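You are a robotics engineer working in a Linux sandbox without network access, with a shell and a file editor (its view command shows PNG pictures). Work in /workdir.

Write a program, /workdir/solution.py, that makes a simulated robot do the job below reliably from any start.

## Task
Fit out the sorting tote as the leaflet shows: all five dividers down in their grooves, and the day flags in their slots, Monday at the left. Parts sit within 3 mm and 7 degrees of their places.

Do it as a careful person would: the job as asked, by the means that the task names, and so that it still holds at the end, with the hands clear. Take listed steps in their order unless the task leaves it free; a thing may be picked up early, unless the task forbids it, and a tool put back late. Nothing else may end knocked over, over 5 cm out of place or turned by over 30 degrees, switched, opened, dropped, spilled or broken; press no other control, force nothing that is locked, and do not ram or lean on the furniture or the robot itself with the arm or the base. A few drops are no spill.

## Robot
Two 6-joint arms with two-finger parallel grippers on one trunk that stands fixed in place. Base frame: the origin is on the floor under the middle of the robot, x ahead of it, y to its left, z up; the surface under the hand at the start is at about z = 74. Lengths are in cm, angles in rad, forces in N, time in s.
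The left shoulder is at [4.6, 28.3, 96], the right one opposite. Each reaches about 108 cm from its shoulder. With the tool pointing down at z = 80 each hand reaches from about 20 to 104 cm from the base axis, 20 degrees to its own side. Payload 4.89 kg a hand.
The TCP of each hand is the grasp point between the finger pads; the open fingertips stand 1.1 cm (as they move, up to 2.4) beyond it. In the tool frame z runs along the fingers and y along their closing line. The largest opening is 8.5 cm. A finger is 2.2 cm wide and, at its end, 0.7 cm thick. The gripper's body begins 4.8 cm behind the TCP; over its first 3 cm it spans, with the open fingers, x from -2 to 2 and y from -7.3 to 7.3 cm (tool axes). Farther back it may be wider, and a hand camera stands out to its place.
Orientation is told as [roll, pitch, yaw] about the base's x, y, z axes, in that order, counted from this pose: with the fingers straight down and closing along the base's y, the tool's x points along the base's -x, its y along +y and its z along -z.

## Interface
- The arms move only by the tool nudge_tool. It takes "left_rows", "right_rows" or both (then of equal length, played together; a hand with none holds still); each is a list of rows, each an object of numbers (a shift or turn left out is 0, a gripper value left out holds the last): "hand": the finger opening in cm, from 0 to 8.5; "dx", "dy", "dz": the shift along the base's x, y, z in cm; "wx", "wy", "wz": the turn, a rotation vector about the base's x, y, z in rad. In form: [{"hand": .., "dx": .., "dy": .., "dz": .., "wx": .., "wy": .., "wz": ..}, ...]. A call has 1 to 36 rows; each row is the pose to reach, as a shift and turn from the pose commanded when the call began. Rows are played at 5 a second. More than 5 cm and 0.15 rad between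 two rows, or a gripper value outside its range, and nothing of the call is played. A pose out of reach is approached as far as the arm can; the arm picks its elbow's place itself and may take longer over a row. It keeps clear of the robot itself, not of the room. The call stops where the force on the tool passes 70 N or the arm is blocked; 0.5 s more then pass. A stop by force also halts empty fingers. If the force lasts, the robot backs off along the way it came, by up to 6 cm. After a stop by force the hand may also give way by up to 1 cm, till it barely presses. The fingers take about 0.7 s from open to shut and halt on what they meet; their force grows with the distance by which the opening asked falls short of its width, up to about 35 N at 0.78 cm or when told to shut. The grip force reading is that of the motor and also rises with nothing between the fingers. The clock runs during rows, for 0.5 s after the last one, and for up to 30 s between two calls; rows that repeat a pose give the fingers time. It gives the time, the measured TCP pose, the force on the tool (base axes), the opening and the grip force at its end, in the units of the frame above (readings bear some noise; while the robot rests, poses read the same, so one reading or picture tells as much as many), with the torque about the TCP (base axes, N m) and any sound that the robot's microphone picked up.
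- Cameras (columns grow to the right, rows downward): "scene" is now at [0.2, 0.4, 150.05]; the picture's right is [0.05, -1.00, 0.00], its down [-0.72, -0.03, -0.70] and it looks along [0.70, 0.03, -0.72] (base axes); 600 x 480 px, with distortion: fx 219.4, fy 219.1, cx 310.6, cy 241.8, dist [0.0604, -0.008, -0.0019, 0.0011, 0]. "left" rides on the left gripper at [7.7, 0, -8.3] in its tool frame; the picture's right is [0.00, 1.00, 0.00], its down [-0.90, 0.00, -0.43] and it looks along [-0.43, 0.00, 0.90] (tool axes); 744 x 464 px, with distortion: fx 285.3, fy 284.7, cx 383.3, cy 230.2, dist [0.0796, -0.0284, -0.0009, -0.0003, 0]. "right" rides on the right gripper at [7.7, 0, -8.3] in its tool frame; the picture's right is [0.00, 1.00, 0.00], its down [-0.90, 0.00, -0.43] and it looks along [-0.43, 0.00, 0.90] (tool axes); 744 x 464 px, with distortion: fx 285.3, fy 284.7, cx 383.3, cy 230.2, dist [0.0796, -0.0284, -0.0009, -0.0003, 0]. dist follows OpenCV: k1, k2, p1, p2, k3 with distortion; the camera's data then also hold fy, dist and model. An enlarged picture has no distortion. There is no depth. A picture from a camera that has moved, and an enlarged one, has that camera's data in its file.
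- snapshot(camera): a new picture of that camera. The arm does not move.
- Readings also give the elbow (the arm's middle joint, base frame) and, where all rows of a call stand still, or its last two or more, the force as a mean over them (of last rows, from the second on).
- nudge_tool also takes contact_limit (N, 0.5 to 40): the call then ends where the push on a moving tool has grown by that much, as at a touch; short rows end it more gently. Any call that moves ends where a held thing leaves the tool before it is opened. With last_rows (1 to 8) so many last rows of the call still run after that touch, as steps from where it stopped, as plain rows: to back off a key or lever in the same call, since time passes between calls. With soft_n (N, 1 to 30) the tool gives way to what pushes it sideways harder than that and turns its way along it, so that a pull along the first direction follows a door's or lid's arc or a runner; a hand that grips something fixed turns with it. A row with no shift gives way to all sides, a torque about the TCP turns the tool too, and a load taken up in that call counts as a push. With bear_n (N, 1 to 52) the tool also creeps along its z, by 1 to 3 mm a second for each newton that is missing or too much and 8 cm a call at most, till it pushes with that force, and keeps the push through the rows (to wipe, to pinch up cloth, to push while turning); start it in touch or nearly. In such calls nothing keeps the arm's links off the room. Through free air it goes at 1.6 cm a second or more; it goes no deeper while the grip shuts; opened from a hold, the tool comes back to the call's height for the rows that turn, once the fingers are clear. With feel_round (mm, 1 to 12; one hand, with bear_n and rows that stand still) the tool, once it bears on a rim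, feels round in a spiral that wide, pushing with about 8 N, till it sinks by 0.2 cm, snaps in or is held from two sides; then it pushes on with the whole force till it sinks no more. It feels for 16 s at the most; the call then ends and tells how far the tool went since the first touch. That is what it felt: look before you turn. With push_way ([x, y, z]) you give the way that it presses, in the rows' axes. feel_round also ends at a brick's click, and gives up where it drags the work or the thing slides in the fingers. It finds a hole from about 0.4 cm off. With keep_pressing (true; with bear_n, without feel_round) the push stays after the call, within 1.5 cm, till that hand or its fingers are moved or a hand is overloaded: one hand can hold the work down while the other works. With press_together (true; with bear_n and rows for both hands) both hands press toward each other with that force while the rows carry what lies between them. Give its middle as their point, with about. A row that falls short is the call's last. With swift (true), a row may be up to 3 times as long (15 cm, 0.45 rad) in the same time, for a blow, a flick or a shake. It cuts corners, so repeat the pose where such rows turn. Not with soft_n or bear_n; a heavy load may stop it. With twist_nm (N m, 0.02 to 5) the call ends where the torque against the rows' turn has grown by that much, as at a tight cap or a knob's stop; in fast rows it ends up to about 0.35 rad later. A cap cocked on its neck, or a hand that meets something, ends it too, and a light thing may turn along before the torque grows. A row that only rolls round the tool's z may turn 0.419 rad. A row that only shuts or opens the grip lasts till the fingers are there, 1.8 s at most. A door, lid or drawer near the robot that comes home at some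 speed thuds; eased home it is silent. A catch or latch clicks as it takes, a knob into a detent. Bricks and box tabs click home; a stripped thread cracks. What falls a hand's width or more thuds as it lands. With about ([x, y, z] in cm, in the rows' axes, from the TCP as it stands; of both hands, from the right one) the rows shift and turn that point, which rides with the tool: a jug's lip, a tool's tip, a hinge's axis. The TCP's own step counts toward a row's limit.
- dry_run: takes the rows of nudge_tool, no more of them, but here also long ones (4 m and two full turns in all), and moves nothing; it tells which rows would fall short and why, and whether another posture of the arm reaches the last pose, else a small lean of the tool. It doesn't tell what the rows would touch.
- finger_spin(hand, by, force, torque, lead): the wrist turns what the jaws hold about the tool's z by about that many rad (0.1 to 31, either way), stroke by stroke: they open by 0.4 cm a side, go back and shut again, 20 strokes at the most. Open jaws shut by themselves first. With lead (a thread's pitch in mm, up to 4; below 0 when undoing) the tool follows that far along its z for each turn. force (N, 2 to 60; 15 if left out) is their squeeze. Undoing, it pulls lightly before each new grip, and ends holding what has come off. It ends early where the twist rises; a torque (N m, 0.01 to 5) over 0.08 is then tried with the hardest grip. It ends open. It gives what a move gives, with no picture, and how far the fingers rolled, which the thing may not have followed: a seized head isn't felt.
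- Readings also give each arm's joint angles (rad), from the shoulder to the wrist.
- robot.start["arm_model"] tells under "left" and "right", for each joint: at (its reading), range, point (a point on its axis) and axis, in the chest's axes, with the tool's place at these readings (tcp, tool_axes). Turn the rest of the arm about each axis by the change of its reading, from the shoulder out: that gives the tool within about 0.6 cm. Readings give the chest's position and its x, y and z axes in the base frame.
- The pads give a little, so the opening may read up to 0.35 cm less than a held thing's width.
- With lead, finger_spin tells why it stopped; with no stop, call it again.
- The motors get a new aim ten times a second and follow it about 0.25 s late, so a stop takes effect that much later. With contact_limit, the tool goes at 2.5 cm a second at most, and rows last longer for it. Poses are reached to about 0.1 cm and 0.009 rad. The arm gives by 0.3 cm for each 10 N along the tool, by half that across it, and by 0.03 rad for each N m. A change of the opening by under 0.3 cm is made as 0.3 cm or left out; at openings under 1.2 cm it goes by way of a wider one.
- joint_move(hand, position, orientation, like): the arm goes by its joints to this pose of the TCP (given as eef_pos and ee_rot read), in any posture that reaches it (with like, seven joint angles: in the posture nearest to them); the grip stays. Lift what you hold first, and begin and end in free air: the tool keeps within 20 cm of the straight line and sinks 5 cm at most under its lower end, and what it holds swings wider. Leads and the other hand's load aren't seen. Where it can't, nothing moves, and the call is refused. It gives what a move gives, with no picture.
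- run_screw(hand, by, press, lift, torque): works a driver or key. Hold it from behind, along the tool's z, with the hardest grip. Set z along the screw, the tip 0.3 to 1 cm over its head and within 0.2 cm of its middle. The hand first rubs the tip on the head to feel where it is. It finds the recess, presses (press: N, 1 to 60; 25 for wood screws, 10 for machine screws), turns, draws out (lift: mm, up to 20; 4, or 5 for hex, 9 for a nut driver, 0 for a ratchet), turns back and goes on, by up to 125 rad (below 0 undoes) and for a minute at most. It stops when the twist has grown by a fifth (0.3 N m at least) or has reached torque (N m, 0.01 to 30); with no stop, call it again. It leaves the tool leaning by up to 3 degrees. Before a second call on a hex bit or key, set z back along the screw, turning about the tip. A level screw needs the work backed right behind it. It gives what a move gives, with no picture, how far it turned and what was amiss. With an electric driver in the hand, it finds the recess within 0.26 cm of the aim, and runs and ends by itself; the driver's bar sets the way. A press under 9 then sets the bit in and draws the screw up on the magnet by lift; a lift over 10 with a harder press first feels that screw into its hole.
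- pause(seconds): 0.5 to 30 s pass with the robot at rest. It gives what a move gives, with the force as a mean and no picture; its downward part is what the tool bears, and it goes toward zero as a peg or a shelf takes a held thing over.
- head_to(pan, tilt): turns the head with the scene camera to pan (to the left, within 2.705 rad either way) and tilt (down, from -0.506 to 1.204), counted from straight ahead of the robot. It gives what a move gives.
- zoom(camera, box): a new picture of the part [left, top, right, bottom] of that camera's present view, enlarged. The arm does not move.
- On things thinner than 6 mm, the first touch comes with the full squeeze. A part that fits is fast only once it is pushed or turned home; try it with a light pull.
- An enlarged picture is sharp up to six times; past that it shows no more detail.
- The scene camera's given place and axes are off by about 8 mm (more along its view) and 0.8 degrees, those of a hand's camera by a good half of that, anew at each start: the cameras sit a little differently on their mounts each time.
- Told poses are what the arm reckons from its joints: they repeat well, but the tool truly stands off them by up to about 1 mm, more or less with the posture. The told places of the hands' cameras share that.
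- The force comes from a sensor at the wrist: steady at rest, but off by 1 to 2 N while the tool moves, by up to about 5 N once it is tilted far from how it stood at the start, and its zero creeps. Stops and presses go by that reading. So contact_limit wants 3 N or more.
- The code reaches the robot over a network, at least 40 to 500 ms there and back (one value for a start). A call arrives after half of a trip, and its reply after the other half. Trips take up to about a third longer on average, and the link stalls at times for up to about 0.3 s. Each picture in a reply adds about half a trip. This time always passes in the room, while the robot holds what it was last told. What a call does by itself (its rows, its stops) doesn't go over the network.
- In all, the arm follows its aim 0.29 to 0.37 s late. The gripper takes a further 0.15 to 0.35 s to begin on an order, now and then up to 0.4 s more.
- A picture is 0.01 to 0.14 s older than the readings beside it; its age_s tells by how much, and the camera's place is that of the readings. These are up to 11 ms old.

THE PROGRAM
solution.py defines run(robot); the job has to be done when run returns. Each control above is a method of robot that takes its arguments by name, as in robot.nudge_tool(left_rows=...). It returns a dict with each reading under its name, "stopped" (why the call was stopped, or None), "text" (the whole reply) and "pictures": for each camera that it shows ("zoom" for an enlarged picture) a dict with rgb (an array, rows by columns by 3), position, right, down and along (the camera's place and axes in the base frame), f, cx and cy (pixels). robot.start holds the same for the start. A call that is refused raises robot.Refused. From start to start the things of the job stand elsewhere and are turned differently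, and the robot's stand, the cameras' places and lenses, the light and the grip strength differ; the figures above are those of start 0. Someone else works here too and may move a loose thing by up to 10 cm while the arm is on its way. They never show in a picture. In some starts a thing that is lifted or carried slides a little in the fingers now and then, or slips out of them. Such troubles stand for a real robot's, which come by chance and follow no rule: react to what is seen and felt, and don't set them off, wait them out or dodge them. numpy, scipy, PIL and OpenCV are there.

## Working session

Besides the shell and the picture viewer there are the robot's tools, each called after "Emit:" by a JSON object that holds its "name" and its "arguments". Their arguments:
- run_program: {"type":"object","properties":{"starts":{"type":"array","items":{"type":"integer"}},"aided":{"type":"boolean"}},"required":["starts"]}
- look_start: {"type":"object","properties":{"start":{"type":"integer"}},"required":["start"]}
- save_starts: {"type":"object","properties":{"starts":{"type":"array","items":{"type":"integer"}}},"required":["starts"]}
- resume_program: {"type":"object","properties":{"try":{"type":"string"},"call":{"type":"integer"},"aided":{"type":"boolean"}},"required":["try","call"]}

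Start 0 reads:
clock: 0.0
left_eef_pos: [60.73, 23.03, 99.48]
left_ee_rot: [-0.001, -0.002, 0.0]
left_force: [0.0, 0.0, 0.0]
left_ft_torque: [0.0, 0.0, 0.0]
left_finger_gap: 8.51
left_gripper_force: 0.0
left_joint angles: [0.099, 0.229, 0.0, 1.7, 1.93, 1.569, 0.101]
left_elbow: [15.5, 40.32, 137.39]
right_eef_pos: [61.49, -35.64, 106.53]
right_ee_rot: [0.0, 0.0, 0.0]
right_force: [0.0, 0.0, 0.0]
right_ft_torque: [0.0, 0.0, 0.0]
right_finger_gap: 8.51
right_gripper_force: 0.1
right_joint angles: [-0.129, 0.136, 0.0, 1.625, 1.759, 1.571, -0.129]
right_elbow: [11.79, -42.01, 138.1]
chest position: [0.0, 0.01, 96.01]
chest axes: [[1.0, 0.0, 0.0], [0.0, 1.0, 0.0], [0.0, 0.0, 1.0]]
head pan, tilt: [0.045, 0.798]
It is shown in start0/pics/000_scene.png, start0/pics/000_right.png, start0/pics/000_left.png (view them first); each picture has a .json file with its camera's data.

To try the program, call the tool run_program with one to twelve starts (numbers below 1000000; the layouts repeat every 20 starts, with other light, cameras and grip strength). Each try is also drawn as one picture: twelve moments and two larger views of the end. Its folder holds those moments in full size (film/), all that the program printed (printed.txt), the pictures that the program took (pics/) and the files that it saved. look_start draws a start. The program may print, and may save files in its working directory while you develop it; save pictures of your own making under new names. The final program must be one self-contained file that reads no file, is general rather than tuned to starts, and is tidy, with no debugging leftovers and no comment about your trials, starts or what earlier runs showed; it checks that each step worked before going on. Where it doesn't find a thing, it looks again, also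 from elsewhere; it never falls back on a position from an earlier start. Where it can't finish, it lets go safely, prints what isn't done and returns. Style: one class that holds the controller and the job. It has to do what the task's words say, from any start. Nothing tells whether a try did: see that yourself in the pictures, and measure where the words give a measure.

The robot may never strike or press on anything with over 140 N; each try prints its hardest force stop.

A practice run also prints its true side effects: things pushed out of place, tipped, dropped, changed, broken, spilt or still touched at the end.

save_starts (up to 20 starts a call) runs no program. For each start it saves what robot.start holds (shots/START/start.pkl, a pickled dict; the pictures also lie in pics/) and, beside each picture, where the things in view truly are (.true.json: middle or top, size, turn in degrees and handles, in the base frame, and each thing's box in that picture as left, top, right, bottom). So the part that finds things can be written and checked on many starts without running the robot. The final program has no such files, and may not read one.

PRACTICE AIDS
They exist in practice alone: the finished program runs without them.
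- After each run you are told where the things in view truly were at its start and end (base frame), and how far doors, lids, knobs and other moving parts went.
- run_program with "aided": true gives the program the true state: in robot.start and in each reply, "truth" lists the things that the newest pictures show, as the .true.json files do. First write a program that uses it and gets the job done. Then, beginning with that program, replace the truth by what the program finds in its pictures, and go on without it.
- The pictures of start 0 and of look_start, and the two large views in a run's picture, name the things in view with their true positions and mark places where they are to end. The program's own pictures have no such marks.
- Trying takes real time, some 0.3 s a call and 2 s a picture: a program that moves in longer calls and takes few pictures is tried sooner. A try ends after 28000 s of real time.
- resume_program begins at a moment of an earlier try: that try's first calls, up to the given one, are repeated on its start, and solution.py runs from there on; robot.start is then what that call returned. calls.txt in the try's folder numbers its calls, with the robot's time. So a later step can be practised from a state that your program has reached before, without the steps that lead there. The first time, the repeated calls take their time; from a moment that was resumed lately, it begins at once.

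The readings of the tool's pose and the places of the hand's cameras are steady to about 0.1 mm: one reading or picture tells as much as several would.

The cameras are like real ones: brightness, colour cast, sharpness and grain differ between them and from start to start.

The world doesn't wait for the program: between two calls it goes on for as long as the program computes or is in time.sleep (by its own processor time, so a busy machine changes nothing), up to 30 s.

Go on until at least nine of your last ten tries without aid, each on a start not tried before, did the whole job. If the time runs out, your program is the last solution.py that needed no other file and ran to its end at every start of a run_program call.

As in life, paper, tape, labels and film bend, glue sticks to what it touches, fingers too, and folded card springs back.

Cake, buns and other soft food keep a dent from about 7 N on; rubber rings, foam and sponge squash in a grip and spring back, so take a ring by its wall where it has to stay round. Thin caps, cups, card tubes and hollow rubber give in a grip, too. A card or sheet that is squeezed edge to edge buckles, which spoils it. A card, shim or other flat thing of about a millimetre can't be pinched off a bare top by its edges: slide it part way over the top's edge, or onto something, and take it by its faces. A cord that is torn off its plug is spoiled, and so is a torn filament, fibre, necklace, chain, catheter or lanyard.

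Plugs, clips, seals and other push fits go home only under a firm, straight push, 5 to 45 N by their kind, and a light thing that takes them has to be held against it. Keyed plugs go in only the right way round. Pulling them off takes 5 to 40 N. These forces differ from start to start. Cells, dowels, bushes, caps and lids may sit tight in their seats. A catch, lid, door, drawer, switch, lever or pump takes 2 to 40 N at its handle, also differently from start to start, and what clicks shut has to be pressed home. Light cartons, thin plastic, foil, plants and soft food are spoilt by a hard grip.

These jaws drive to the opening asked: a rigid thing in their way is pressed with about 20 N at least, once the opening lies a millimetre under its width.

```bash
cd /workdir; ls -laR . | head -50; cat start0/pics/*.json; nproc; free -g; python3 -c "import sys,cv2,numpy,scipy;print(sys.version,cv2.__version__,numpy.__version__,scipy.__version__)"
```

```text
.:
total 16
drwxr-xr-x  4 agent agent 4096 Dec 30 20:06 .
drwxr-xr-x 22 root  root  4096 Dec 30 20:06 ..
drwxr-xr-x  2 agent agent 4096 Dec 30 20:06 pics
drwxr-xr-x  3 agent agent 4096 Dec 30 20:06 start0

./pics:
total 8
drwxr-xr-x 2 agent agent 4096 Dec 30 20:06 .
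drwxr-xr-x 4 agent agent 4096 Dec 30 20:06 ..

./start0:
total 12
drwxr-xr-x 3 agent agent 4096 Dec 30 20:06 .
drwxr-xr-x 4 agent agent 4096 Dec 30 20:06 ..
drwxr-xr-x 2 agent agent 4096 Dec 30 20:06 pics

./start0/pics:
total 1156
drwxr-xr-x 2 agent agent   4096 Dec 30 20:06 .
drwxr-xr-x 3 agent agent   4096 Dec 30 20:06 ..
-rw-r--r-- 1 agent agent    275 Jan  1  1970 000_left.json
-rw-r--r-- 1 agent agent 367419 Jan  1  1970 000_left.png
-rw-r--r-- 1 agent agent    273 Jan  1  1970 000_right.json
-rw-r--r-- 1 agent agent 431184 Jan  1  1970 000_right.png
-rw-r--r-- 1 agent agent    269 Jan  1  1970 000_scene.json
-rw-r--r-- 1 agent agent 359701 Jan  1  1970 000_scene.png
{"position": [53.08, 22.97, 107.81], "right": [-0.0009, 1.0, -0.0008], "down": [0.9021, 0.0012, 0.4314], "along": [0.4314, -0.0003, -0.9021], "f": 285.3, "cx": 383.3, "cy": 230.2, "fy": 284.7, "dist": [0.0796, -0.0284, -0.0009, -0.0003, 0], "model": "radial", "age_s": 0.072}{"position": [53.86, -35.66, 114.8], "right": [-0.0003, 1.0, 0.0005], "down": [0.9029, 0.0001, 0.4298], "along": [0.4298, 0.0006, -0.9029], "f": 285.3, "cx": 383.3, "cy": 230.2, "fy": 284.7, "dist": [0.0796, -0.0284, -0.0009, -0.0003, 0], "model": "radial", "age_s": 0.095}{"position": [0.2, 0.4, 150.05], "right": [0.0452, -0.999, 0.0], "down": [-0.7151, -0.0324, -0.6982], "along": [0.6975, 0.0316, -0.7159], "f": 219.4, "cx": 310.6, "cy": 241.8, "fy": 219.1, "dist": [0.0604, -0.008, -0.0019, 0.0011, 0], "model": "radial", "age_s": 0.101}2
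               total        used        free      shared  buff/cache   available
Mem:               3           0           3           0           0           3
Swap:              0           0           0
3.13.15 (main, Aug  5 2026, 12:25:43) [GCC 15.3.0] 4.12.0 2.3.5 1.16.1
```

View /workdir/start0/pics/000_scene.png

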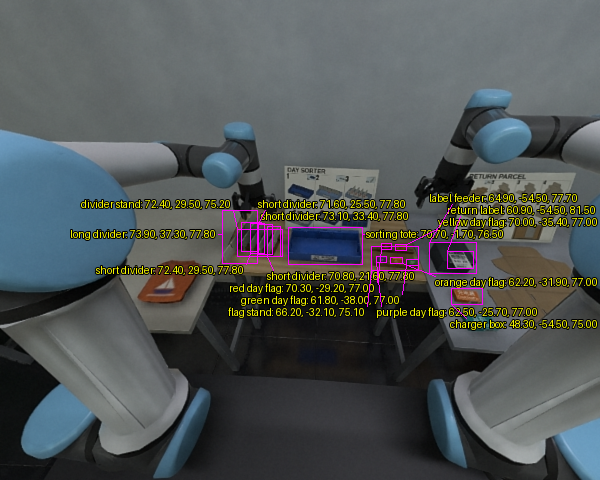

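View /workdir/start0/pics/000_left.png

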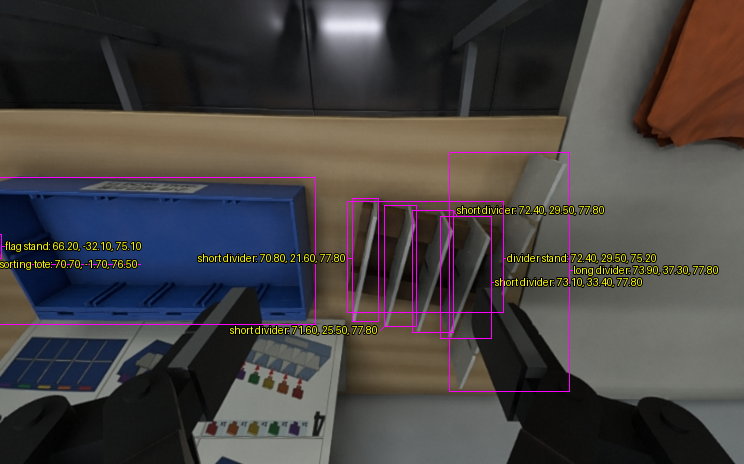

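View /workdir/start0/pics/000_right.png

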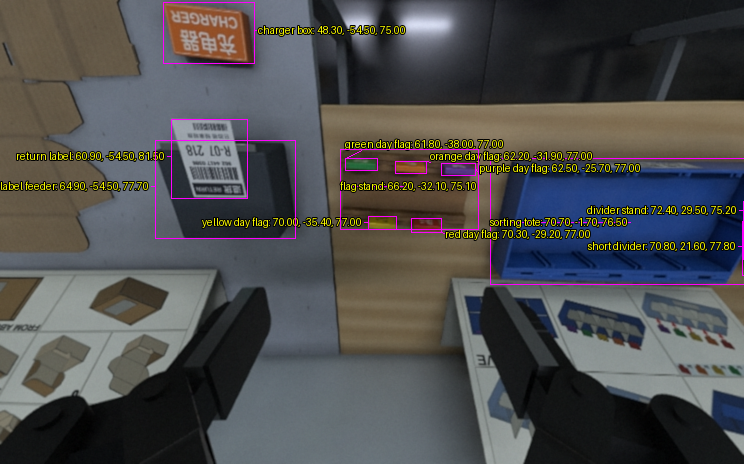

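Emit:
{"name": "save_starts", "arguments": {"starts": [0,1,2,3,4,5,6,7,8,9,10,11,12,13,14,15,16,17,18,19]}}

```text
shots/0: start.pkl, pics/000_scene.true.json, pics/000_right.true.json, pics/000_left.true.json
shots/1: start.pkl, pics/000_scene.true.json, pics/000_right.true.json, pics/000_left.true.json
shots/2: start.pkl, pics/000_scene.true.json, pics/000_right.true.json, pics/000_left.true.json
shots/3: start.pkl, pics/000_scene.true.json, pics/000_right.true.json, pics/000_left.true.json
shots/4: start.pkl, pics/000_scene.true.json, pics/000_right.true.json, pics/000_left.true.json
shots/5: start.pkl, pics/000_scene.true.json, pics/000_right.true.json, pics/000_left.true.json
shots/6: start.pkl, pics/000_scene.true.json, pics/000_right.true.json, pics/000_left.true.json
shots/7: start.pkl, pics/000_scene.true.json, pics/000_right.true.json, pics/000_left.true.json
shots/8: start.pkl, pics/000_scene.true.json, pics/000_right.true.json, pics/000_left.true.json
shots/9: start.pkl, pics/000_scene.true.json, pics/000_right.true.json, pics/000_left.true.json
shots/10: start.pkl, pics/000_scene.true.json, pics/000_right.true.json, pics/000_left.true.json
shots/11: start.pkl, pics/000_scene.true.json, pics/000_right.true.json, pics/000_left.true.json
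shots/12: start.pkl, pics/000_scene.true.json, pics/000_right.true.json, pics/000_left.true.json
shots/13: start.pkl, pics/000_scene.true.json, pics/000_right.true.json, pics/000_left.true.json
shots/14: start.pkl, pics/000_scene.true.json, pics/000_right.true.json, pics/000_left.true.json
shots/15: start.pkl, pics/000_scene.true.json, pics/000_right.true.json, pics/000_left.true.json
shots/16: start.pkl, pics/000_scene.true.json, pics/000_right.true.json, pics/000_left.true.json
shots/17: start.pkl, pics/000_scene.true.json, pics/000_right.true.json, pics/000_left.true.json
shots/18: start.pkl, pics/000_scene.true.json, pics/000_right.true.json, pics/000_left.true.json
shots/19: start.pkl, pics/000_scene.true.json, pics/000_right.true.json, pics/000_left.true.json
```

```bash
cd /workdir; ls -la shots/0 shots/0/pics; cat shots/0/pics/000_scene.true.json; python3 -c "
import pickle,pprint
d=pickle.load(open('shots/0/start.pkl','rb'))
for k,v in d.items():
    if k=='pictures':
        for c,p in v.items(): print(c,{a:(b.shape if a=='rgb' else b) for a,b in p.items()})
    else: print(k, v)
"
```

```text
shots/0:
total 2884
drwxr-xr-x  3 agent agent    4096 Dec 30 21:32 .
drwxr-xr-x 22 agent agent    4096 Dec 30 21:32 ..
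drwxr-xr-x  2 agent agent    4096 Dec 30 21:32 pics
-rw-r--r--  1 agent agent 2940299 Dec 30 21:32 start.pkl

shots/0/pics:
total 1168
drwxr-xr-x 2 agent agent   4096 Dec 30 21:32 .
drwxr-xr-x 3 agent agent   4096 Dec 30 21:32 ..
-rw-r--r-- 1 agent agent    275 Jan  1  1970 000_left.json
-rw-r--r-- 1 agent agent 376421 Jan  1  1970 000_left.png
-rw-r--r-- 1 agent agent   2436 Jan  1  1970 000_left.true.json
-rw-r--r-- 1 agent agent    273 Jan  1  1970 000_right.json
-rw-r--r-- 1 agent agent 429033 Jan  1  1970 000_right.png
-rw-r--r-- 1 agent agent   2552 Jan  1  1970 000_right.true.json
-rw-r--r-- 1 agent agent    269 Jan  1  1970 000_scene.json
-rw-r--r-- 1 agent agent 355213 Jan  1  1970 000_scene.png
-rw-r--r-- 1 agent agent   2671 Jan  1  1970 000_scene.true.json
{"time_s": 0.0, "things": [{"name": "sorting tote", "centre": [70.7, -1.7, 76.5], "size": [31.8, 16.4, 5.0], "yaw": -91.0, "tilt": 0, "foot_top_z": [74.0, 79.0], "box": [288, 227, 362, 264]}, {"name": "long divider", "centre": [73.9, 37.3, 77.8], "size": [30.9, 0.4, 6.0], "yaw": -11.0, "tilt": 0, "foot_top_z": [74.8, 80.8], "box": [222, 210, 257, 263]}, {"name": "short divider", "centre": [73.1, 33.4, 77.8], "size": [13.9, 0.4, 6.0], "yaw": -11.0, "tilt": 0, "foot_top_z": [74.8, 80.8], "box": [241, 222, 257, 251]}, {"name": "short divider", "centre": [72.4, 29.5, 77.8], "size": [13.9, 0.4, 6.0], "yaw": -11.0, "tilt": 0, "foot_top_z": [74.8, 80.8], "box": [250, 223, 264, 253]}, {"name": "short divider", "centre": [71.6, 25.5, 77.8], "size": [13.9, 0.4, 6.0], "yaw": -11.0, "tilt": 0, "foot_top_z": [74.8, 80.8], "box": [258, 224, 272, 254]}, {"name": "short divider", "centre": [70.8, 21.6, 77.8], "size": [13.9, 0.4, 6.0], "yaw": -11.0, "tilt": 0, "foot_top_z": [74.8, 80.8], "box": [267, 226, 280, 256]}, {"name":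 "red day flag", "centre": [70.3, -29.2, 77.0], "size": [3.8, 0.8, 4.2], "yaw": -93.0, "tilt": 0, "foot_top_z": [74.9, 79.1], "box": [381, 243, 391, 249]}, {"name": "orange day flag", "centre": [62.2, -31.9, 77.0], "size": [3.8, 0.8, 4.2], "yaw": -93.0, "tilt": 0, "foot_top_z": [74.9, 79.1], "box": [390, 257, 402, 263]}, {"name": "yellow day flag", "centre": [70.0, -35.4, 77.0], "size": [3.8, 0.8, 4.2], "yaw": -93.0, "tilt": 0, "foot_top_z": [74.9, 79.1], "box": [395, 244, 406, 250]}, {"name": "green day flag", "centre": [61.8, -38.0, 77.0], "size": [3.8, 0.8, 4.2], "yaw": -93.0, "tilt": 0, "foot_top_z": [74.9, 79.1], "box": [406, 259, 418, 265]}, {"name": "purple day flag", "centre": [62.5, -25.7, 77.0], "size": [3.8, 0.8, 4.2], "yaw": -93.0, "tilt": 0, "foot_top_z": [74.9, 79.1], "box": [376, 256, 386, 262]}, {"name": "divider stand", "centre": [72.4, 29.5, 75.2], "size": [19.0, 12.0, 2.4], "yaw": -101.0, "tilt": 0, "foot_top_z": [74.0, 76.4], "box": [237, 229, 282, 256]}, {"name": "return label", "centre": [60.9, -54.5, 81.5], "size": [6.0, 8.5, 0.0], "yaw": -90.0, "tilt": 0, "foot_top_z": [81.4, 81.6], "box": [447, 251, 473, 268]}, {"name": "flag stand", "centre": [66.2, -32.1, 75.1], "size": [18.0, 10.0, 2.3], "yaw": -93.0, "tilt": 0, "foot_top_z": [74.0, 76.3], "box": [371, 246, 418, 270]}, {"name": "label feeder", "centre": [64.9, -54.5, 77.7], "size": [12.0, 11.8, 7.5], "yaw": -90.0, "tilt": 0, "foot_top_z": [74.0, 81.5], "box": [429, 242, 476, 273]}, {"name": "charger box", "centre": [48.3, -54.5, 75.0], "size": [8.0, 4.6, 2.0], "yaw": -94.0, "tilt": 0, "foot_top_z": [74.0, 76.0], "box": [451, 288, 482, 304]}]}stopped None
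text clock: 0.0
left_eef_pos: [60.73, 23.03, 99.48]
left_ee_rot: [-0.001, -0.002, 0.0]
left_force: [0.0, 0.0, 0.0]
left_ft_torque: [0.0, 0.0, 0.0]
left_finger_gap: 8.51
left_gripper_force: 0.0
left_joint angles: [0.099, 0.229, 0.0, 1.7, 1.93, 1.569, 0.101]
left_elbow: [15.5, 40.32, 137.39]
right_eef_pos: [61.49, -35.64, 106.53]
right_ee_rot: [0.0, 0.0, 0.0]
right_force: [0.0, 0.0, 0.0]
right_ft_torque: [0.0, 0.0, 0.0]
right_finger_gap: 8.51
right_gripper_force: 0.1
right_joint angles: [-0.129, 0.136, 0.0, 1.625, 1.759, 1.571, -0.129]
right_elbow: [11.79, -42.01, 138.1]
chest position: [0.0, 0.01, 96.01]
chest axes: [[1.0, 0.0, 0.0], [0.0, 1.0, 0.0], [0.0, 0.0, 1.0]]
head pan, tilt: [0.045, 0.798]
clock 0.0
left_eef_pos [60.73, 23.03, 99.48]
left_ee_rot [-0.001, -0.002, 0.0]
left_force [0.0, 0.0, 0.0]
left_ft_torque [0.0, 0.0, 0.0]
left_finger_gap 8.51
left_gripper_force 0.0
left_joint angles [0.099, 0.229, 0.0, 1.7, 1.93, 1.569, 0.101]
left_elbow [15.5, 40.32, 137.39]
right_eef_pos [61.49, -35.64, 106.53]
right_ee_rot [0.0, 0.0, 0.0]
right_force [0.0, 0.0, 0.0]
right_ft_torque [0.0, 0.0, 0.0]
right_finger_gap 8.51
right_gripper_force 0.1
right_joint angles [-0.129, 0.136, 0.0, 1.625, 1.759, 1.571, -0.129]
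right_elbow [11.79, -42.01, 138.1]
chest position [0.0, 0.01, 96.01]
chest axes [[1.0, 0.0, 0.0], [0.0, 1.0, 0.0], [0.0, 0.0, 1.0]]
head pan, tilt [0.045, 0.798]
scene {'position': array([  0.2 ,   0.4 , 150.05]), 'right': array([ 0.0452, -0.999 ,  0.    ]), 'down': array([-0.7151, -0.0324, -0.6982]), 'along': array([ 0.6975,  0.0316, -0.7159]), 'f': 219.4, 'cx': 310.6, 'cy': 241.8, 'fy': 219.1, 'dist': array([ 0.0604, -0.008 , -0.0019,  0.0011,  0.    ]), 'model': 'radial', 'age_s': 0.101, 'rgb': (480, 600, 3)}
right {'position': array([ 53.86, -35.66, 114.8 ]), 'right': array([-3.e-04,  1.e+00,  5.e-04]), 'down': array([9.029e-01, 1.000e-04, 4.298e-01]), 'along': array([ 4.298e-01,  6.000e-04, -9.029e-01]), 'f': 285.3, 'cx': 383.3, 'cy': 230.2, 'fy': 284.7, 'dist': array([ 0.0796, -0.0284, -0.0009, -0.0003,  0.    ]), 'model': 'radial', 'age_s': 0.095, 'rgb': (464, 744, 3)}
left {'position': array([ 53.08,  22.97, 107.81]), 'right': array([-9.e-04,  1.e+00, -8.e-04]), 'down': array([0.9021, 0.0012, 0.4314]), 'along': array([ 4.314e-01, -3.000e-04, -9.021e-01]), 'f': 285.3, 'cx': 383.3, 'cy': 230.2, 'fy': 284.7, 'dist': array([ 0.0796, -0.0284, -0.0009, -0.0003,  0.    ]), 'model': 'radial', 'age_s': 0.072, 'rgb': (464, 744, 3)}
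arm_model {'left': {'at': [0.09983, 0.22829, 0.0, 1.70065, 1.93051, 1.56992, 0.10036], 'range': [[-2.96706, 2.96706], [-1.65806, 1.95477], [0.0, 0.0], [0.03491, 2.86234], [-1.15192, 4.76475], [-2.96706, 2.96706], [-3.05433, 3.05433]], 'point': [[6.0, 42.0, 0.0], [4.62, 28.27, 0.0], [4.62, 28.27, 0.0], [15.5, 40.34, 41.4], [52.03, 36.68, 27.66], [50.76, 24.05, 27.66], [60.73, 23.04, 17.67]], 'axis': [[0.0, 0.0, -1.0], [0.0997, 0.995, 0.0], [0.0, 0.0, 0.0], [0.0997, 0.995, 0.0], [-0.0997, -0.995, 0.0], [0.995, -0.0997, 0.0016], [-0.0015, 0.001, 1.0]], 'slides': [False, False, False, False, False, False, False], 'tcp': [60.75, 23.02, 3.47], 'tool_axes': [[-1.0, -0.0005, -0.0015], [-0.0005, 1.0, -0.001], [0.0015, -0.001, -1.0]]}, 'right': {'at': [-0.12846, 0.13526, 0.0, 1.62508, 1.75999, 1.57062, -0.12846], 'range': [[-2.96706, 2.96706], [-1.65806, 1.95477], [0.0, 0.0], [0.03491, 2.86234], [-1.15192, 4.76475], [-2.96706, 2.96706], [-3.05433, 3.05433]], 'point': [[6.0, -42.0, 0.0], [7.77, -28.31, 0.0], [7.77, -28.31, 0.0], [11.78, -42.04, 42.11], [49.96, -46.97, 34.73], [51.58, -34.38, 34.73], [61.5, -35.65, 24.72]], 'axis': [[0.0, 0.0, 1.0], [0.1281, 0.9918, 0.0], [0.0, 0.0, 0.0], [0.1281, 0.9918, 0.0], [-0.1281, -0.9918, 0.0], [-0.9918, 0.1281, 0.0004], [-0.0004, 0.0002, -1.0]], 'slides': [False, False, False, False, False, False, False], 'tcp': [61.49, -35.65, 10.52], 'tool_axes': [[-1.0, 0.0, 0.0004], [0.0, 1.0, 0.0002], [-0.0004, 0.0002, -1.0]]}}
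```

```bash
cd /workdir; cat > show_truth.py <<'E'
import json,pickle,sys
for s in map(int,sys.argv[1:]):
    d=pickle.load(open(f'shots/{s}/start.pkl','rb'))
    print('==',s,d['left_eef_pos'],d['right_eef_pos'],d['chest position'],d['head pan, tilt'],d['pictures']['scene']['position'], d['pictures']['scene']['f'],d['pictures']['left']['f'],d['pictures']['right']['f'])
    t=json.load(open(f'shots/{s}/pics/000_scene.true.json'))['things']
    for x in t:
        print('   ',x['name'],x['centre'],x['size'],x['yaw'],x.get('foot_top_z'))
E
python3 show_truth.py $(seq 0 19) | grep -v -E "short div|orange|green|yellow|purple"
```

```text
== 0 [60.73, 23.03, 99.48] [61.49, -35.64, 106.53] [0.0, 0.01, 96.01] [0.045, 0.798] [  0.2    0.4  150.05] 219.4 285.3 285.3
    sorting tote [70.7, -1.7, 76.5] [31.8, 16.4, 5.0] -91.0 [74.0, 79.0]
    long divider [73.9, 37.3, 77.8] [30.9, 0.4, 6.0] -11.0 [74.8, 80.8]
    red day flag [70.3, -29.2, 77.0] [3.8, 0.8, 4.2] -93.0 [74.9, 79.1]
    divider stand [72.4, 29.5, 75.2] [19.0, 12.0, 2.4] -101.0 [74.0, 76.4]
    return label [60.9, -54.5, 81.5] [6.0, 8.5, 0.0] -90.0 [81.4, 81.6]
    flag stand [66.2, -32.1, 75.1] [18.0, 10.0, 2.3] -93.0 [74.0, 76.3]
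    label feeder [64.9, -54.5, 77.7] [12.0, 11.8, 7.5] -90.0 [74.0, 81.5]
    charger box [48.3, -54.5, 75.0] [8.0, 4.6, 2.0] -94.0 [74.0, 76.0]
== 1 [60.13, 27.96, 106.21] [54.72, -23.84, 109.45] [0.0, -0.0, 96.0] [0.059, 0.831] [  0.     0.52 149.76] 259.1 285.3 285.3
    sorting tote [64.9, 5.1, 76.5] [31.8, 16.4, 5.0] -95.0 [74.0, 79.0]
    long divider [77.6, 44.0, 77.8] [30.9, 0.4, 6.0] 1.0 [74.8, 80.8]
    red day flag [61.8, -19.9, 77.0] [3.8, 0.8, 4.2] -91.0 [74.9, 79.1]
    flag stand [57.8, -22.9, 75.1] [18.0, 10.0, 2.3] -91.0 [74.0, 76.3]
    divider stand [77.7, 36.0, 75.2] [19.0, 12.0, 2.4] -89.0 [74.0, 76.4]
    return label [55.9, -49.5, 81.5] [6.0, 8.5, 0.0] -90.0 [81.4, 81.6]
    label feeder [59.9, -49.5, 77.7] [12.0, 11.8, 7.5] -90.0 [74.0, 81.5]
    leaflet [85.0, 3.4, 88.2] [42.0, 15.5, 28.3] -91.0 [74.0, 102.3]
== 2 [54.41, 32.7, 105.69] [69.98, -28.08, 101.6] [-0.0, -0.0, 96.0] [0.192, 0.698] [  0.54   1.78 150.96] 258.9 285.3 285.3
    sorting tote [62.2, 9.1, 76.5] [31.8, 16.4, 5.0] -97.0 [74.0, 79.0]
    long divider [68.9, 49.2, 77.8] [30.9, 0.4, 6.0] 1.0 [74.8, 80.8]
    red day flag [69.7, -19.3, 77.0] [3.8, 0.8, 4.2] -94.0 [74.9, 79.1]
    flag stand [65.5, -22.1, 75.1] [18.0, 10.0, 2.3] -94.0 [74.0, 76.3]
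    return label [50.9, -44.5, 81.5] [6.0, 8.5, 0.0] -90.0 [81.4, 81.6]
    label feeder [54.9, -44.5, 77.7] [12.0, 11.8, 7.5] -90.0 [74.0, 81.5]
    divider stand [69.0, 41.2, 75.2] [19.0, 12.0, 2.4] -89.0 [74.0, 76.4]
    leaflet [81.7, 8.0, 88.2] [42.0, 15.5, 28.3] -90.0 [74.0, 102.3]
== 3 [52.28, 20.24, 109.02] [55.28, -26.69, 99.49] [0.01, -0.0, 96.0] [0.023, 0.803] [  0.17   0.19 150.01] 216.2 285.3 285.3
    sorting tote [64.8, -1.2, 76.5] [31.8, 16.4, 5.0] -89.0 [74.0, 79.0]
    long divider [70.4, 37.4, 77.8] [30.9, 0.4, 6.0] -2.0 [74.8, 80.8]
    red day flag [65.3, -25.5, 77.0] [3.8, 0.8, 4.2] -59.0 [74.9, 79.1]
    flag stand [63.5, -30.2, 75.1] [18.0, 10.0, 2.3] -59.0 [74.0, 76.3]
    return label [55.9, -54.5, 81.5] [6.0, 8.5, 0.0] -90.0 [81.4, 81.6]
    label feeder [59.9, -54.5, 77.7] [12.0, 11.8, 7.5] -90.0 [74.0, 81.5]
    leaflet [85.7, -9.9, 88.2] [42.0, 15.5, 28.3] -89.0 [74.0, 102.3]
    charger box [43.3, -54.5, 75.0] [8.0, 4.6, 2.0] -94.0 [74.0, 76.0]
== 4 [65.2, 22.98, 102.02] [60.99, -18.98, 99.3] [-0.01, 0.0, 96.0] [0.075, 0.86] [ -0.18   0.64 149.5 ] 271.4 285.3 285.3
    sorting tote [58.7, 3.0, 76.5] [31.8, 16.4, 5.0] -84.0 [74.0, 79.0]
    long divider [64.3, 43.0, 77.8] [30.9, 0.4, 6.0] -8.0 [74.8, 80.8]
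    red day flag [67.8, -24.4, 77.0] [3.8, 0.8, 4.2] -88.0 [74.9, 79.1]
    flag stand [63.9, -27.6, 75.1] [18.0, 10.0, 2.3] -88.0 [74.0, 76.3]
    divider stand [63.2, 35.1, 75.2] [19.0, 12.0, 2.4] -98.0 [74.0, 76.4]
    leaflet [79.0, 0.6, 88.2] [42.0, 15.5, 28.3] -91.0 [74.0, 102.3]
    return label [50.9, -49.5, 81.5] [6.0, 8.5, 0.0] -90.0 [81.4, 81.6]
    label feeder [54.9, -49.5, 77.7] [12.0, 11.8, 7.5] -90.0 [74.0, 81.5]
== 5 [67.65, 29.34, 101.66] [72.63, -30.5, 99.65] [-0.02, 0.02, 96.0] [0.061, 0.867] [ -0.22   0.51 149.45] 288.1 285.3 285.3
    sorting tote [56.3, 5.7, 76.5] [31.8, 16.4, 5.0] -87.0 [74.0, 79.0]
    long divider [66.1, 44.6, 77.8] [30.9, 0.4, 6.0] -5.0 [74.8, 80.8]
    red day flag [61.3, -21.0, 77.0] [3.8, 0.8, 4.2] -59.0 [74.9, 79.1]
    divider stand [65.4, 36.6, 75.2] [19.0, 12.0, 2.4] -95.0 [74.0, 76.4]
    flag stand [59.4, -25.8, 75.1] [18.0, 10.0, 2.3] -59.0 [74.0, 76.3]
    leaflet [79.9, -4.2, 88.2] [42.0, 15.5, 28.3] -85.0 [74.0, 102.3]
    label feeder [54.9, -49.5, 77.7] [12.0, 11.8, 7.5] -90.0 [74.0, 81.5]
    return label [50.9, -49.5, 81.5] [6.0, 8.5, 0.0] -90.0 [81.4, 81.6]
== 6 [61.42, 14.65, 99.04] [60.64, -44.13, 108.16] [-0.0, -0.02, 96.0] [-0.155, 0.843] [ -0.15  -1.33 149.66] 261.3 285.3 285.3
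    sorting tote [68.3, -11.3, 76.5] [31.8, 16.4, 5.0] -98.0 [74.0, 79.0]
    long divider [73.1, 27.4, 77.8] [30.9, 0.4, 6.0] 0.0 [74.8, 80.8]
    red day flag [75.5, -35.6, 77.0] [3.8, 0.8, 4.2] -71.0 [74.9, 79.1]
    divider stand [73.1, 19.4, 75.2] [19.0, 12.0, 2.4] -90.0 [74.0, 76.4]
    return label [60.9, -64.5, 81.5] [6.0, 8.5, 0.0] -90.0 [81.4, 81.6]
    flag stand [72.8, -39.9, 75.1] [18.0, 10.0, 2.3] -71.0 [74.0, 76.3]
    label feeder [64.9, -64.5, 77.7] [12.0, 11.8, 7.5] -90.0 [74.0, 81.5]
    charger box [48.3, -64.5, 75.0] [8.0, 4.6, 2.0] -94.0 [74.0, 76.0]
== 7 [69.57, 22.72, 99.21] [56.09, -30.54, 104.05] [0.01, -0.02, 96.0] [-0.005, 0.817] [ 9.0000e-02 -5.0000e-02  1.4989e+02] 231.1 285.3 285.3
    sorting tote [68.9, -4.6, 76.5] [31.8, 16.4, 5.0] -104.0 [74.0, 79.0]
    long divider [75.2, 35.0, 77.8] [30.9, 0.4, 6.0] 0.0 [74.8, 80.8]
    red day flag [79.5, -31.1, 77.0] [3.8, 0.8, 4.2] -94.0 [74.9, 79.1]
    divider stand [75.2, 27.0, 75.2] [19.0, 12.0, 2.4] -90.0 [74.0, 76.4]
    flag stand [75.3, -33.9, 75.1] [18.0, 10.0, 2.3] -94.0 [74.0, 76.3]
    return label [60.9, -59.5, 81.5] [6.0, 8.5, 0.0] -90.0 [81.4, 81.6]
    leaflet [90.7, -5.6, 88.2] [42.0, 15.5, 28.3] -90.0 [74.0, 102.3]
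    label feeder [64.9, -59.5, 77.7] [12.0, 11.8, 7.5] -90.0 [74.0, 81.5]
== 8 [55.14, 9.94, 108.61] [62.01, -48.44, 108.22] [0.01, 0.01, 95.99] [-0.059, 0.817] [ 8.0000e-02 -5.1000e-01  1.4989e+02] 246.3 285.3 285.3
    sorting tote [64.9, -6.6, 76.5] [31.8, 16.4, 5.0] -92.0 [74.0, 79.0]
    long divider [68.3, 29.2, 77.8] [30.9, 0.4, 6.0] -1.0 [74.8, 80.8]
    red day flag [64.7, -34.3, 77.0] [3.8, 0.8, 4.2] -95.0 [74.9, 79.1]
    return label [55.9, -59.5, 81.5] [6.0, 8.5, 0.0] -90.0 [81.4, 81.6]
    label feeder [59.9, -59.5, 77.7] [12.0, 11.8, 7.5] -90.0 [74.0, 81.5]
    flag stand [60.5, -37.1, 75.1] [18.0, 10.0, 2.3] -95.0 [74.0, 76.3]
    divider stand [68.1, 21.2, 75.2] [19.0, 12.0, 2.4] -91.0 [74.0, 76.4]
    charger box [43.3, -59.5, 75.0] [8.0, 4.6, 2.0] -94.0 [74.0, 76.0]
== 9 [56.47, 30.95, 103.4] [61.3, -22.09, 101.23] [0.0, -0.01, 96.0] [0.204, 0.845] [ -0.24   1.73 149.66] 266.2 285.3 285.3
    sorting tote [59.5, 5.1, 76.5] [31.8, 16.4, 5.0] -81.0 [74.0, 79.0]
    long divider [67.8, 44.6, 77.8] [30.9, 0.4, 6.0] -4.0 [74.8, 80.8]
    red day flag [61.2, -23.1, 77.0] [3.8, 0.8, 4.2] -110.0 [74.9, 79.1]
    flag stand [56.3, -24.7, 75.1] [18.0, 10.0, 2.3] -110.0 [74.0, 76.3]
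    divider stand [67.3, 36.6, 75.2] [19.0, 12.0, 2.4] -94.0 [74.0, 76.4]
    return label [50.9, -49.5, 81.5] [6.0, 8.5, 0.0] -90.0 [81.4, 81.6]
    leaflet [81.7, 3.0, 88.2] [42.0, 15.5, 28.3] -90.0 [74.0, 102.3]
    label feeder [54.9, -49.5, 77.7] [12.0, 11.8, 7.5] -90.0 [74.0, 81.5]
== 10 [66.65, 19.82, 99.18] [68.5, -31.91, 104.25] [0.01, -0.02, 95.99] [0.044, 0.696] [  0.7    0.41 150.97] 293.5 285.3 285.3
    sorting tote [66.7, -6.8, 76.5] [31.8, 16.4, 5.0] -90.0 [74.0, 79.0]
    long divider [70.1, 33.4, 77.8] [30.9, 0.4, 6.0] 1.0 [74.8, 80.8]
    red day flag [72.2, -31.1, 77.0] [3.8, 0.8, 4.2] -82.0 [74.9, 79.1]
    divider stand [70.2, 25.4, 75.2] [19.0, 12.0, 2.4] -89.0 [74.0, 76.4]
    flag stand [68.7, -34.7, 75.1] [18.0, 10.0, 2.3] -82.0 [74.0, 76.3]
    leaflet [86.6, -5.7, 88.2] [42.0, 15.5, 28.3] -91.0 [74.0, 102.3]
    return label [55.9, -59.5, 81.5] [6.0, 8.5, 0.0] -90.0 [81.4, 81.6]
    label feeder [59.9, -59.5, 77.7] [12.0, 11.8, 7.5] -90.0 [74.0, 81.5]
== 11 [64.53, 22.98, 101.21] [52.72, -18.95, 109.43] [0.01, 0.0, 96.0] [0.063, 0.665] [  0.84   0.59 151.26] 244.2 285.3 285.3
    sorting tote [70.5, 4.0, 76.5] [31.8, 16.4, 5.0] -81.0 [74.0, 79.0]
    long divider [75.8, 43.0, 77.8] [30.9, 0.4, 6.0] -8.0 [74.8, 80.8]
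    red day flag [72.4, -21.5, 77.0] [3.8, 0.8, 4.2] -97.0 [74.9, 79.1]
    divider stand [74.7, 35.0, 75.2] [19.0, 12.0, 2.4] -98.0 [74.0, 76.4]
    leaflet [91.7, 3.0, 88.2] [42.0, 15.5, 28.3] -90.0 [74.0, 102.3]
    flag stand [68.0, -24.1, 75.1] [18.0, 10.0, 2.3] -97.0 [74.0, 76.3]
    return label [60.9, -49.5, 81.5] [6.0, 8.5, 0.0] -90.0 [81.4, 81.6]
== 12 [68.95, 30.2, 99.26] [71.65, -37.29, 102.18] [0.02, 0.01, 96.0] [0.047, 0.857] [-1.4000e-01  4.1000e-01  1.4955e+02] 288.7 285.3 285.3
    sorting tote [57.9, 3.3, 76.5] [31.8, 16.4, 5.0] -84.0 [74.0, 79.0]
    long divider [65.0, 43.7, 77.8] [30.9, 0.4, 6.0] -4.0 [74.8, 80.8]
    red day flag [63.0, -22.8, 77.0] [3.8, 0.8, 4.2] -89.0 [74.9, 79.1]
    divider stand [64.5, 35.8, 75.2] [19.0, 12.0, 2.4] -94.0 [74.0, 76.4]
    return label [50.9, -49.5, 81.5] [6.0, 8.5, 0.0] -90.0 [81.4, 81.6]
    label feeder [54.9, -49.5, 77.7] [12.0, 11.8, 7.5] -90.0 [74.0, 81.5]
    flag stand [59.0, -26.0, 75.1] [18.0, 10.0, 2.3] -89.0 [74.0, 76.3]
    leaflet [78.4, -6.6, 88.2] [42.0, 15.5, 28.3] -92.0 [74.0, 102.3]
== 13 [60.05, 14.44, 100.9] [65.53, -41.15, 108.85] [0.0, 0.0, 95.99] [-0.007, 0.84] [-3.000e-02 -6.000e-02  1.497e+02] 284.5 285.3 285.3
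    sorting tote [62.1, -2.0, 76.5] [31.8, 16.4, 5.0] -90.0 [74.0, 79.0]
    long divider [70.9, 35.5, 77.8] [30.9, 0.4, 6.0] -16.0 [74.8, 80.8]
    red day flag [68.7, -29.4, 77.0] [3.8, 0.8, 4.2] -114.0 [74.9, 79.1]
    divider stand [68.7, 27.8, 75.2] [19.0, 12.0, 2.4] -106.0 [74.0, 76.4]
    return label [55.9, -54.5, 81.5] [6.0, 8.5, 0.0] -90.0 [81.4, 81.6]
    label feeder [59.9, -54.5, 77.7] [12.0, 11.8, 7.5] -90.0 [74.0, 81.5]
    leaflet [83.3, -5.8, 88.2] [42.0, 15.5, 28.3] -88.0 [74.0, 102.3]
    flag stand [63.8, -30.6, 75.1] [18.0, 10.0, 2.3] -114.0 [74.0, 76.3]
== 14 [64.17, 8.35, 101.18] [58.59, -44.59, 107.47] [-0.03, -0.0, 96.01] [-0.201, 0.946] [ -0.85  -1.57 148.81] 293.6 285.3 285.3
    sorting tote [62.2, -12.1, 76.5] [31.8, 16.4, 5.0] -92.0 [74.0, 79.0]
    long divider [64.0, 24.2, 77.8] [30.9, 0.4, 6.0] 2.0 [74.8, 80.8]
    red day flag [62.1, -35.8, 77.0] [3.8, 0.8, 4.2] -71.0 [74.9, 79.1]
    divider stand [64.2, 16.2, 75.2] [19.0, 12.0, 2.4] -88.0 [74.0, 76.4]
    leaflet [81.7, -12.0, 88.2] [42.0, 15.5, 28.3] -90.0 [74.0, 102.3]
    flag stand [59.3, -40.1, 75.1] [18.0, 10.0, 2.3] -71.0 [74.0, 76.3]
    return label [50.9, -64.5, 81.5] [6.0, 8.5, 0.0] -90.0 [81.4, 81.6]
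    label feeder [54.9, -64.5, 77.7] [12.0, 11.8, 7.5] -90.0 [74.0, 81.5]
== 15 [55.76, 5.82, 109.0] [55.28, -35.76, 109.69] [0.0, -0.01, 96.0] [-0.162, 0.876] [ -0.36  -1.35 149.38] 279.2 285.3 285.3
    sorting tote [66.7, -12.3, 76.5] [31.8, 16.4, 5.0] -92.0 [74.0, 79.0]
    long divider [68.9, 27.5, 77.8] [30.9, 0.4, 6.0] 5.0 [74.8, 80.8]
    red day flag [63.1, -37.5, 77.0] [3.8, 0.8, 4.2] -80.0 [74.9, 79.1]
    flag stand [59.7, -41.2, 75.1] [18.0, 10.0, 2.3] -80.0 [74.0, 76.3]
    divider stand [69.6, 19.5, 75.2] [19.0, 12.0, 2.4] -85.0 [74.0, 76.4]
    return label [55.9, -64.5, 81.5] [6.0, 8.5, 0.0] -90.0 [81.4, 81.6]
    label feeder [59.9, -64.5, 77.7] [12.0, 11.8, 7.5] -90.0 [74.0, 81.5]
    leaflet [86.7, -12.0, 88.2] [42.0, 15.5, 28.3] -90.0 [74.0, 102.3]
== 16 [59.32, 28.23, 108.36] [51.53, -22.11, 105.2] [-0.0, -0.01, 95.99] [0.012, 0.824] [6.0000e-02 1.1000e-01 1.4983e+02] 231.2 285.3 285.3
    sorting tote [63.7, 1.7, 76.5] [31.8, 16.4, 5.0] -100.0 [74.0, 79.0]
    long divider [72.2, 38.8, 77.8] [30.9, 0.4, 6.0] 9.0 [74.8, 80.8]
    red day flag [71.5, -24.0, 77.0] [3.8, 0.8, 4.2] -70.0 [74.9, 79.1]
    flag stand [68.8, -28.2, 75.1] [18.0, 10.0, 2.3] -70.0 [74.0, 76.3]
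    divider stand [73.5, 30.9, 75.2] [19.0, 12.0, 2.4] -81.0 [74.0, 76.4]
    return label [55.9, -54.5, 81.5] [6.0, 8.5, 0.0] -90.0 [81.4, 81.6]
    label feeder [59.9, -54.5, 77.7] [12.0, 11.8, 7.5] -90.0 [74.0, 81.5]
    leaflet [86.1, -5.2, 88.2] [42.0, 15.5, 28.3] -90.0 [74.0, 102.3]
== 17 [57.67, 18.08, 104.59] [55.26, -33.75, 101.46] [0.01, 0.02, 96.01] [0.127, 0.644] [  0.86   1.21 151.46] 234.2 285.3 285.3
    sorting tote [60.6, -6.0, 76.5] [31.8, 16.4, 5.0] -97.0 [74.0, 79.0]
    long divider [67.8, 34.1, 77.8] [30.9, 0.4, 6.0] 4.0 [74.8, 80.8]
    red day flag [66.8, -33.3, 77.0] [3.8, 0.8, 4.2] -96.0 [74.9, 79.1]
    flag stand [62.4, -35.9, 75.1] [18.0, 10.0, 2.3] -96.0 [74.0, 76.3]
    divider stand [68.3, 26.1, 75.2] [19.0, 12.0, 2.4] -86.0 [74.0, 76.4]
    return label [50.9, -59.5, 81.5] [6.0, 8.5, 0.0] -90.0 [81.4, 81.6]
    label feeder [54.9, -59.5, 77.7] [12.0, 11.8, 7.5] -90.0 [74.0, 81.5]
    leaflet [80.3, -11.3, 88.2] [42.0, 15.5, 28.3] -91.0 [74.0, 102.3]
== 18 [69.17, 25.73, 102.3] [54.03, -27.48, 100.89] [-0.01, 0.01, 95.99] [0.035, 0.824] [6.0000e-02 2.9000e-01 1.4983e+02] 269.7 285.3 285.3
    sorting tote [65.3, -4.2, 76.5] [31.8, 16.4, 5.0] -95.0 [74.0, 79.0]
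    long divider [69.3, 34.0, 77.8] [30.9, 0.4, 6.0] 0.0 [74.8, 80.8]
    red day flag [69.0, -29.3, 77.0] [3.8, 0.8, 4.2] -95.0 [74.9, 79.1]
    divider stand [69.3, 26.0, 75.2] [19.0, 12.0, 2.4] -90.0 [74.0, 76.4]
    flag stand [64.8, -32.0, 75.1] [18.0, 10.0, 2.3] -95.0 [74.0, 76.3]
    return label [55.9, -59.5, 81.5] [6.0, 8.5, 0.0] -90.0 [81.4, 81.6]
    label feeder [59.9, -59.5, 77.7] [12.0, 11.8, 7.5] -90.0 [74.0, 81.5]
    leaflet [86.3, -9.3, 88.2] [42.0, 15.5, 28.3] -89.0 [74.0, 102.3]
== 19 [68.03, 29.58, 104.22] [53.61, -16.53, 109.67] [0.0, 0.0, 95.99] [0.103, 0.808] [1.1000e-01 9.0000e-01 1.4997e+02] 270.0 285.3 285.3
    sorting tote [67.2, 9.8, 76.5] [31.8, 16.4, 5.0] -89.0 [74.0, 79.0]
    long divider [70.5, 46.4, 77.8] [30.9, 0.4, 6.0] -9.0 [74.8, 80.8]
    red day flag [66.7, -17.3, 77.0] [3.8, 0.8, 4.2] -96.0 [74.9, 79.1]
    divider stand [69.3, 38.5, 75.2] [19.0, 12.0, 2.4] -99.0 [74.0, 76.4]
    leaflet [86.7, 8.0, 88.2] [42.0, 15.5, 28.3] -90.0 [74.0, 102.3]
    flag stand [62.4, -20.0, 75.1] [18.0, 10.0, 2.3] -96.0 [74.0, 76.3]
    return label [55.9, -44.5, 81.5] [6.0, 8.5, 0.0] -90.0 [81.4, 81.6]
    label feeder [59.9, -44.5, 77.7] [12.0, 11.8, 7.5] -90.0 [74.0, 81.5]
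```

```bash
cd /workdir; mkdir -p v; python3 -c "
from PIL import Image
W=Image.new('RGB',(4*500,5*260))
for s in range(20):
    im=Image.open(f'shots/{s}/pics/000_scene.png').crop((180,160,430,290)).resize((500,260),Image.BICUBIC)
    W.paste(im,((s%4)*500,(s//4)*260))
W.save('v/scenes.png')
"
```

```text
(no output)
```

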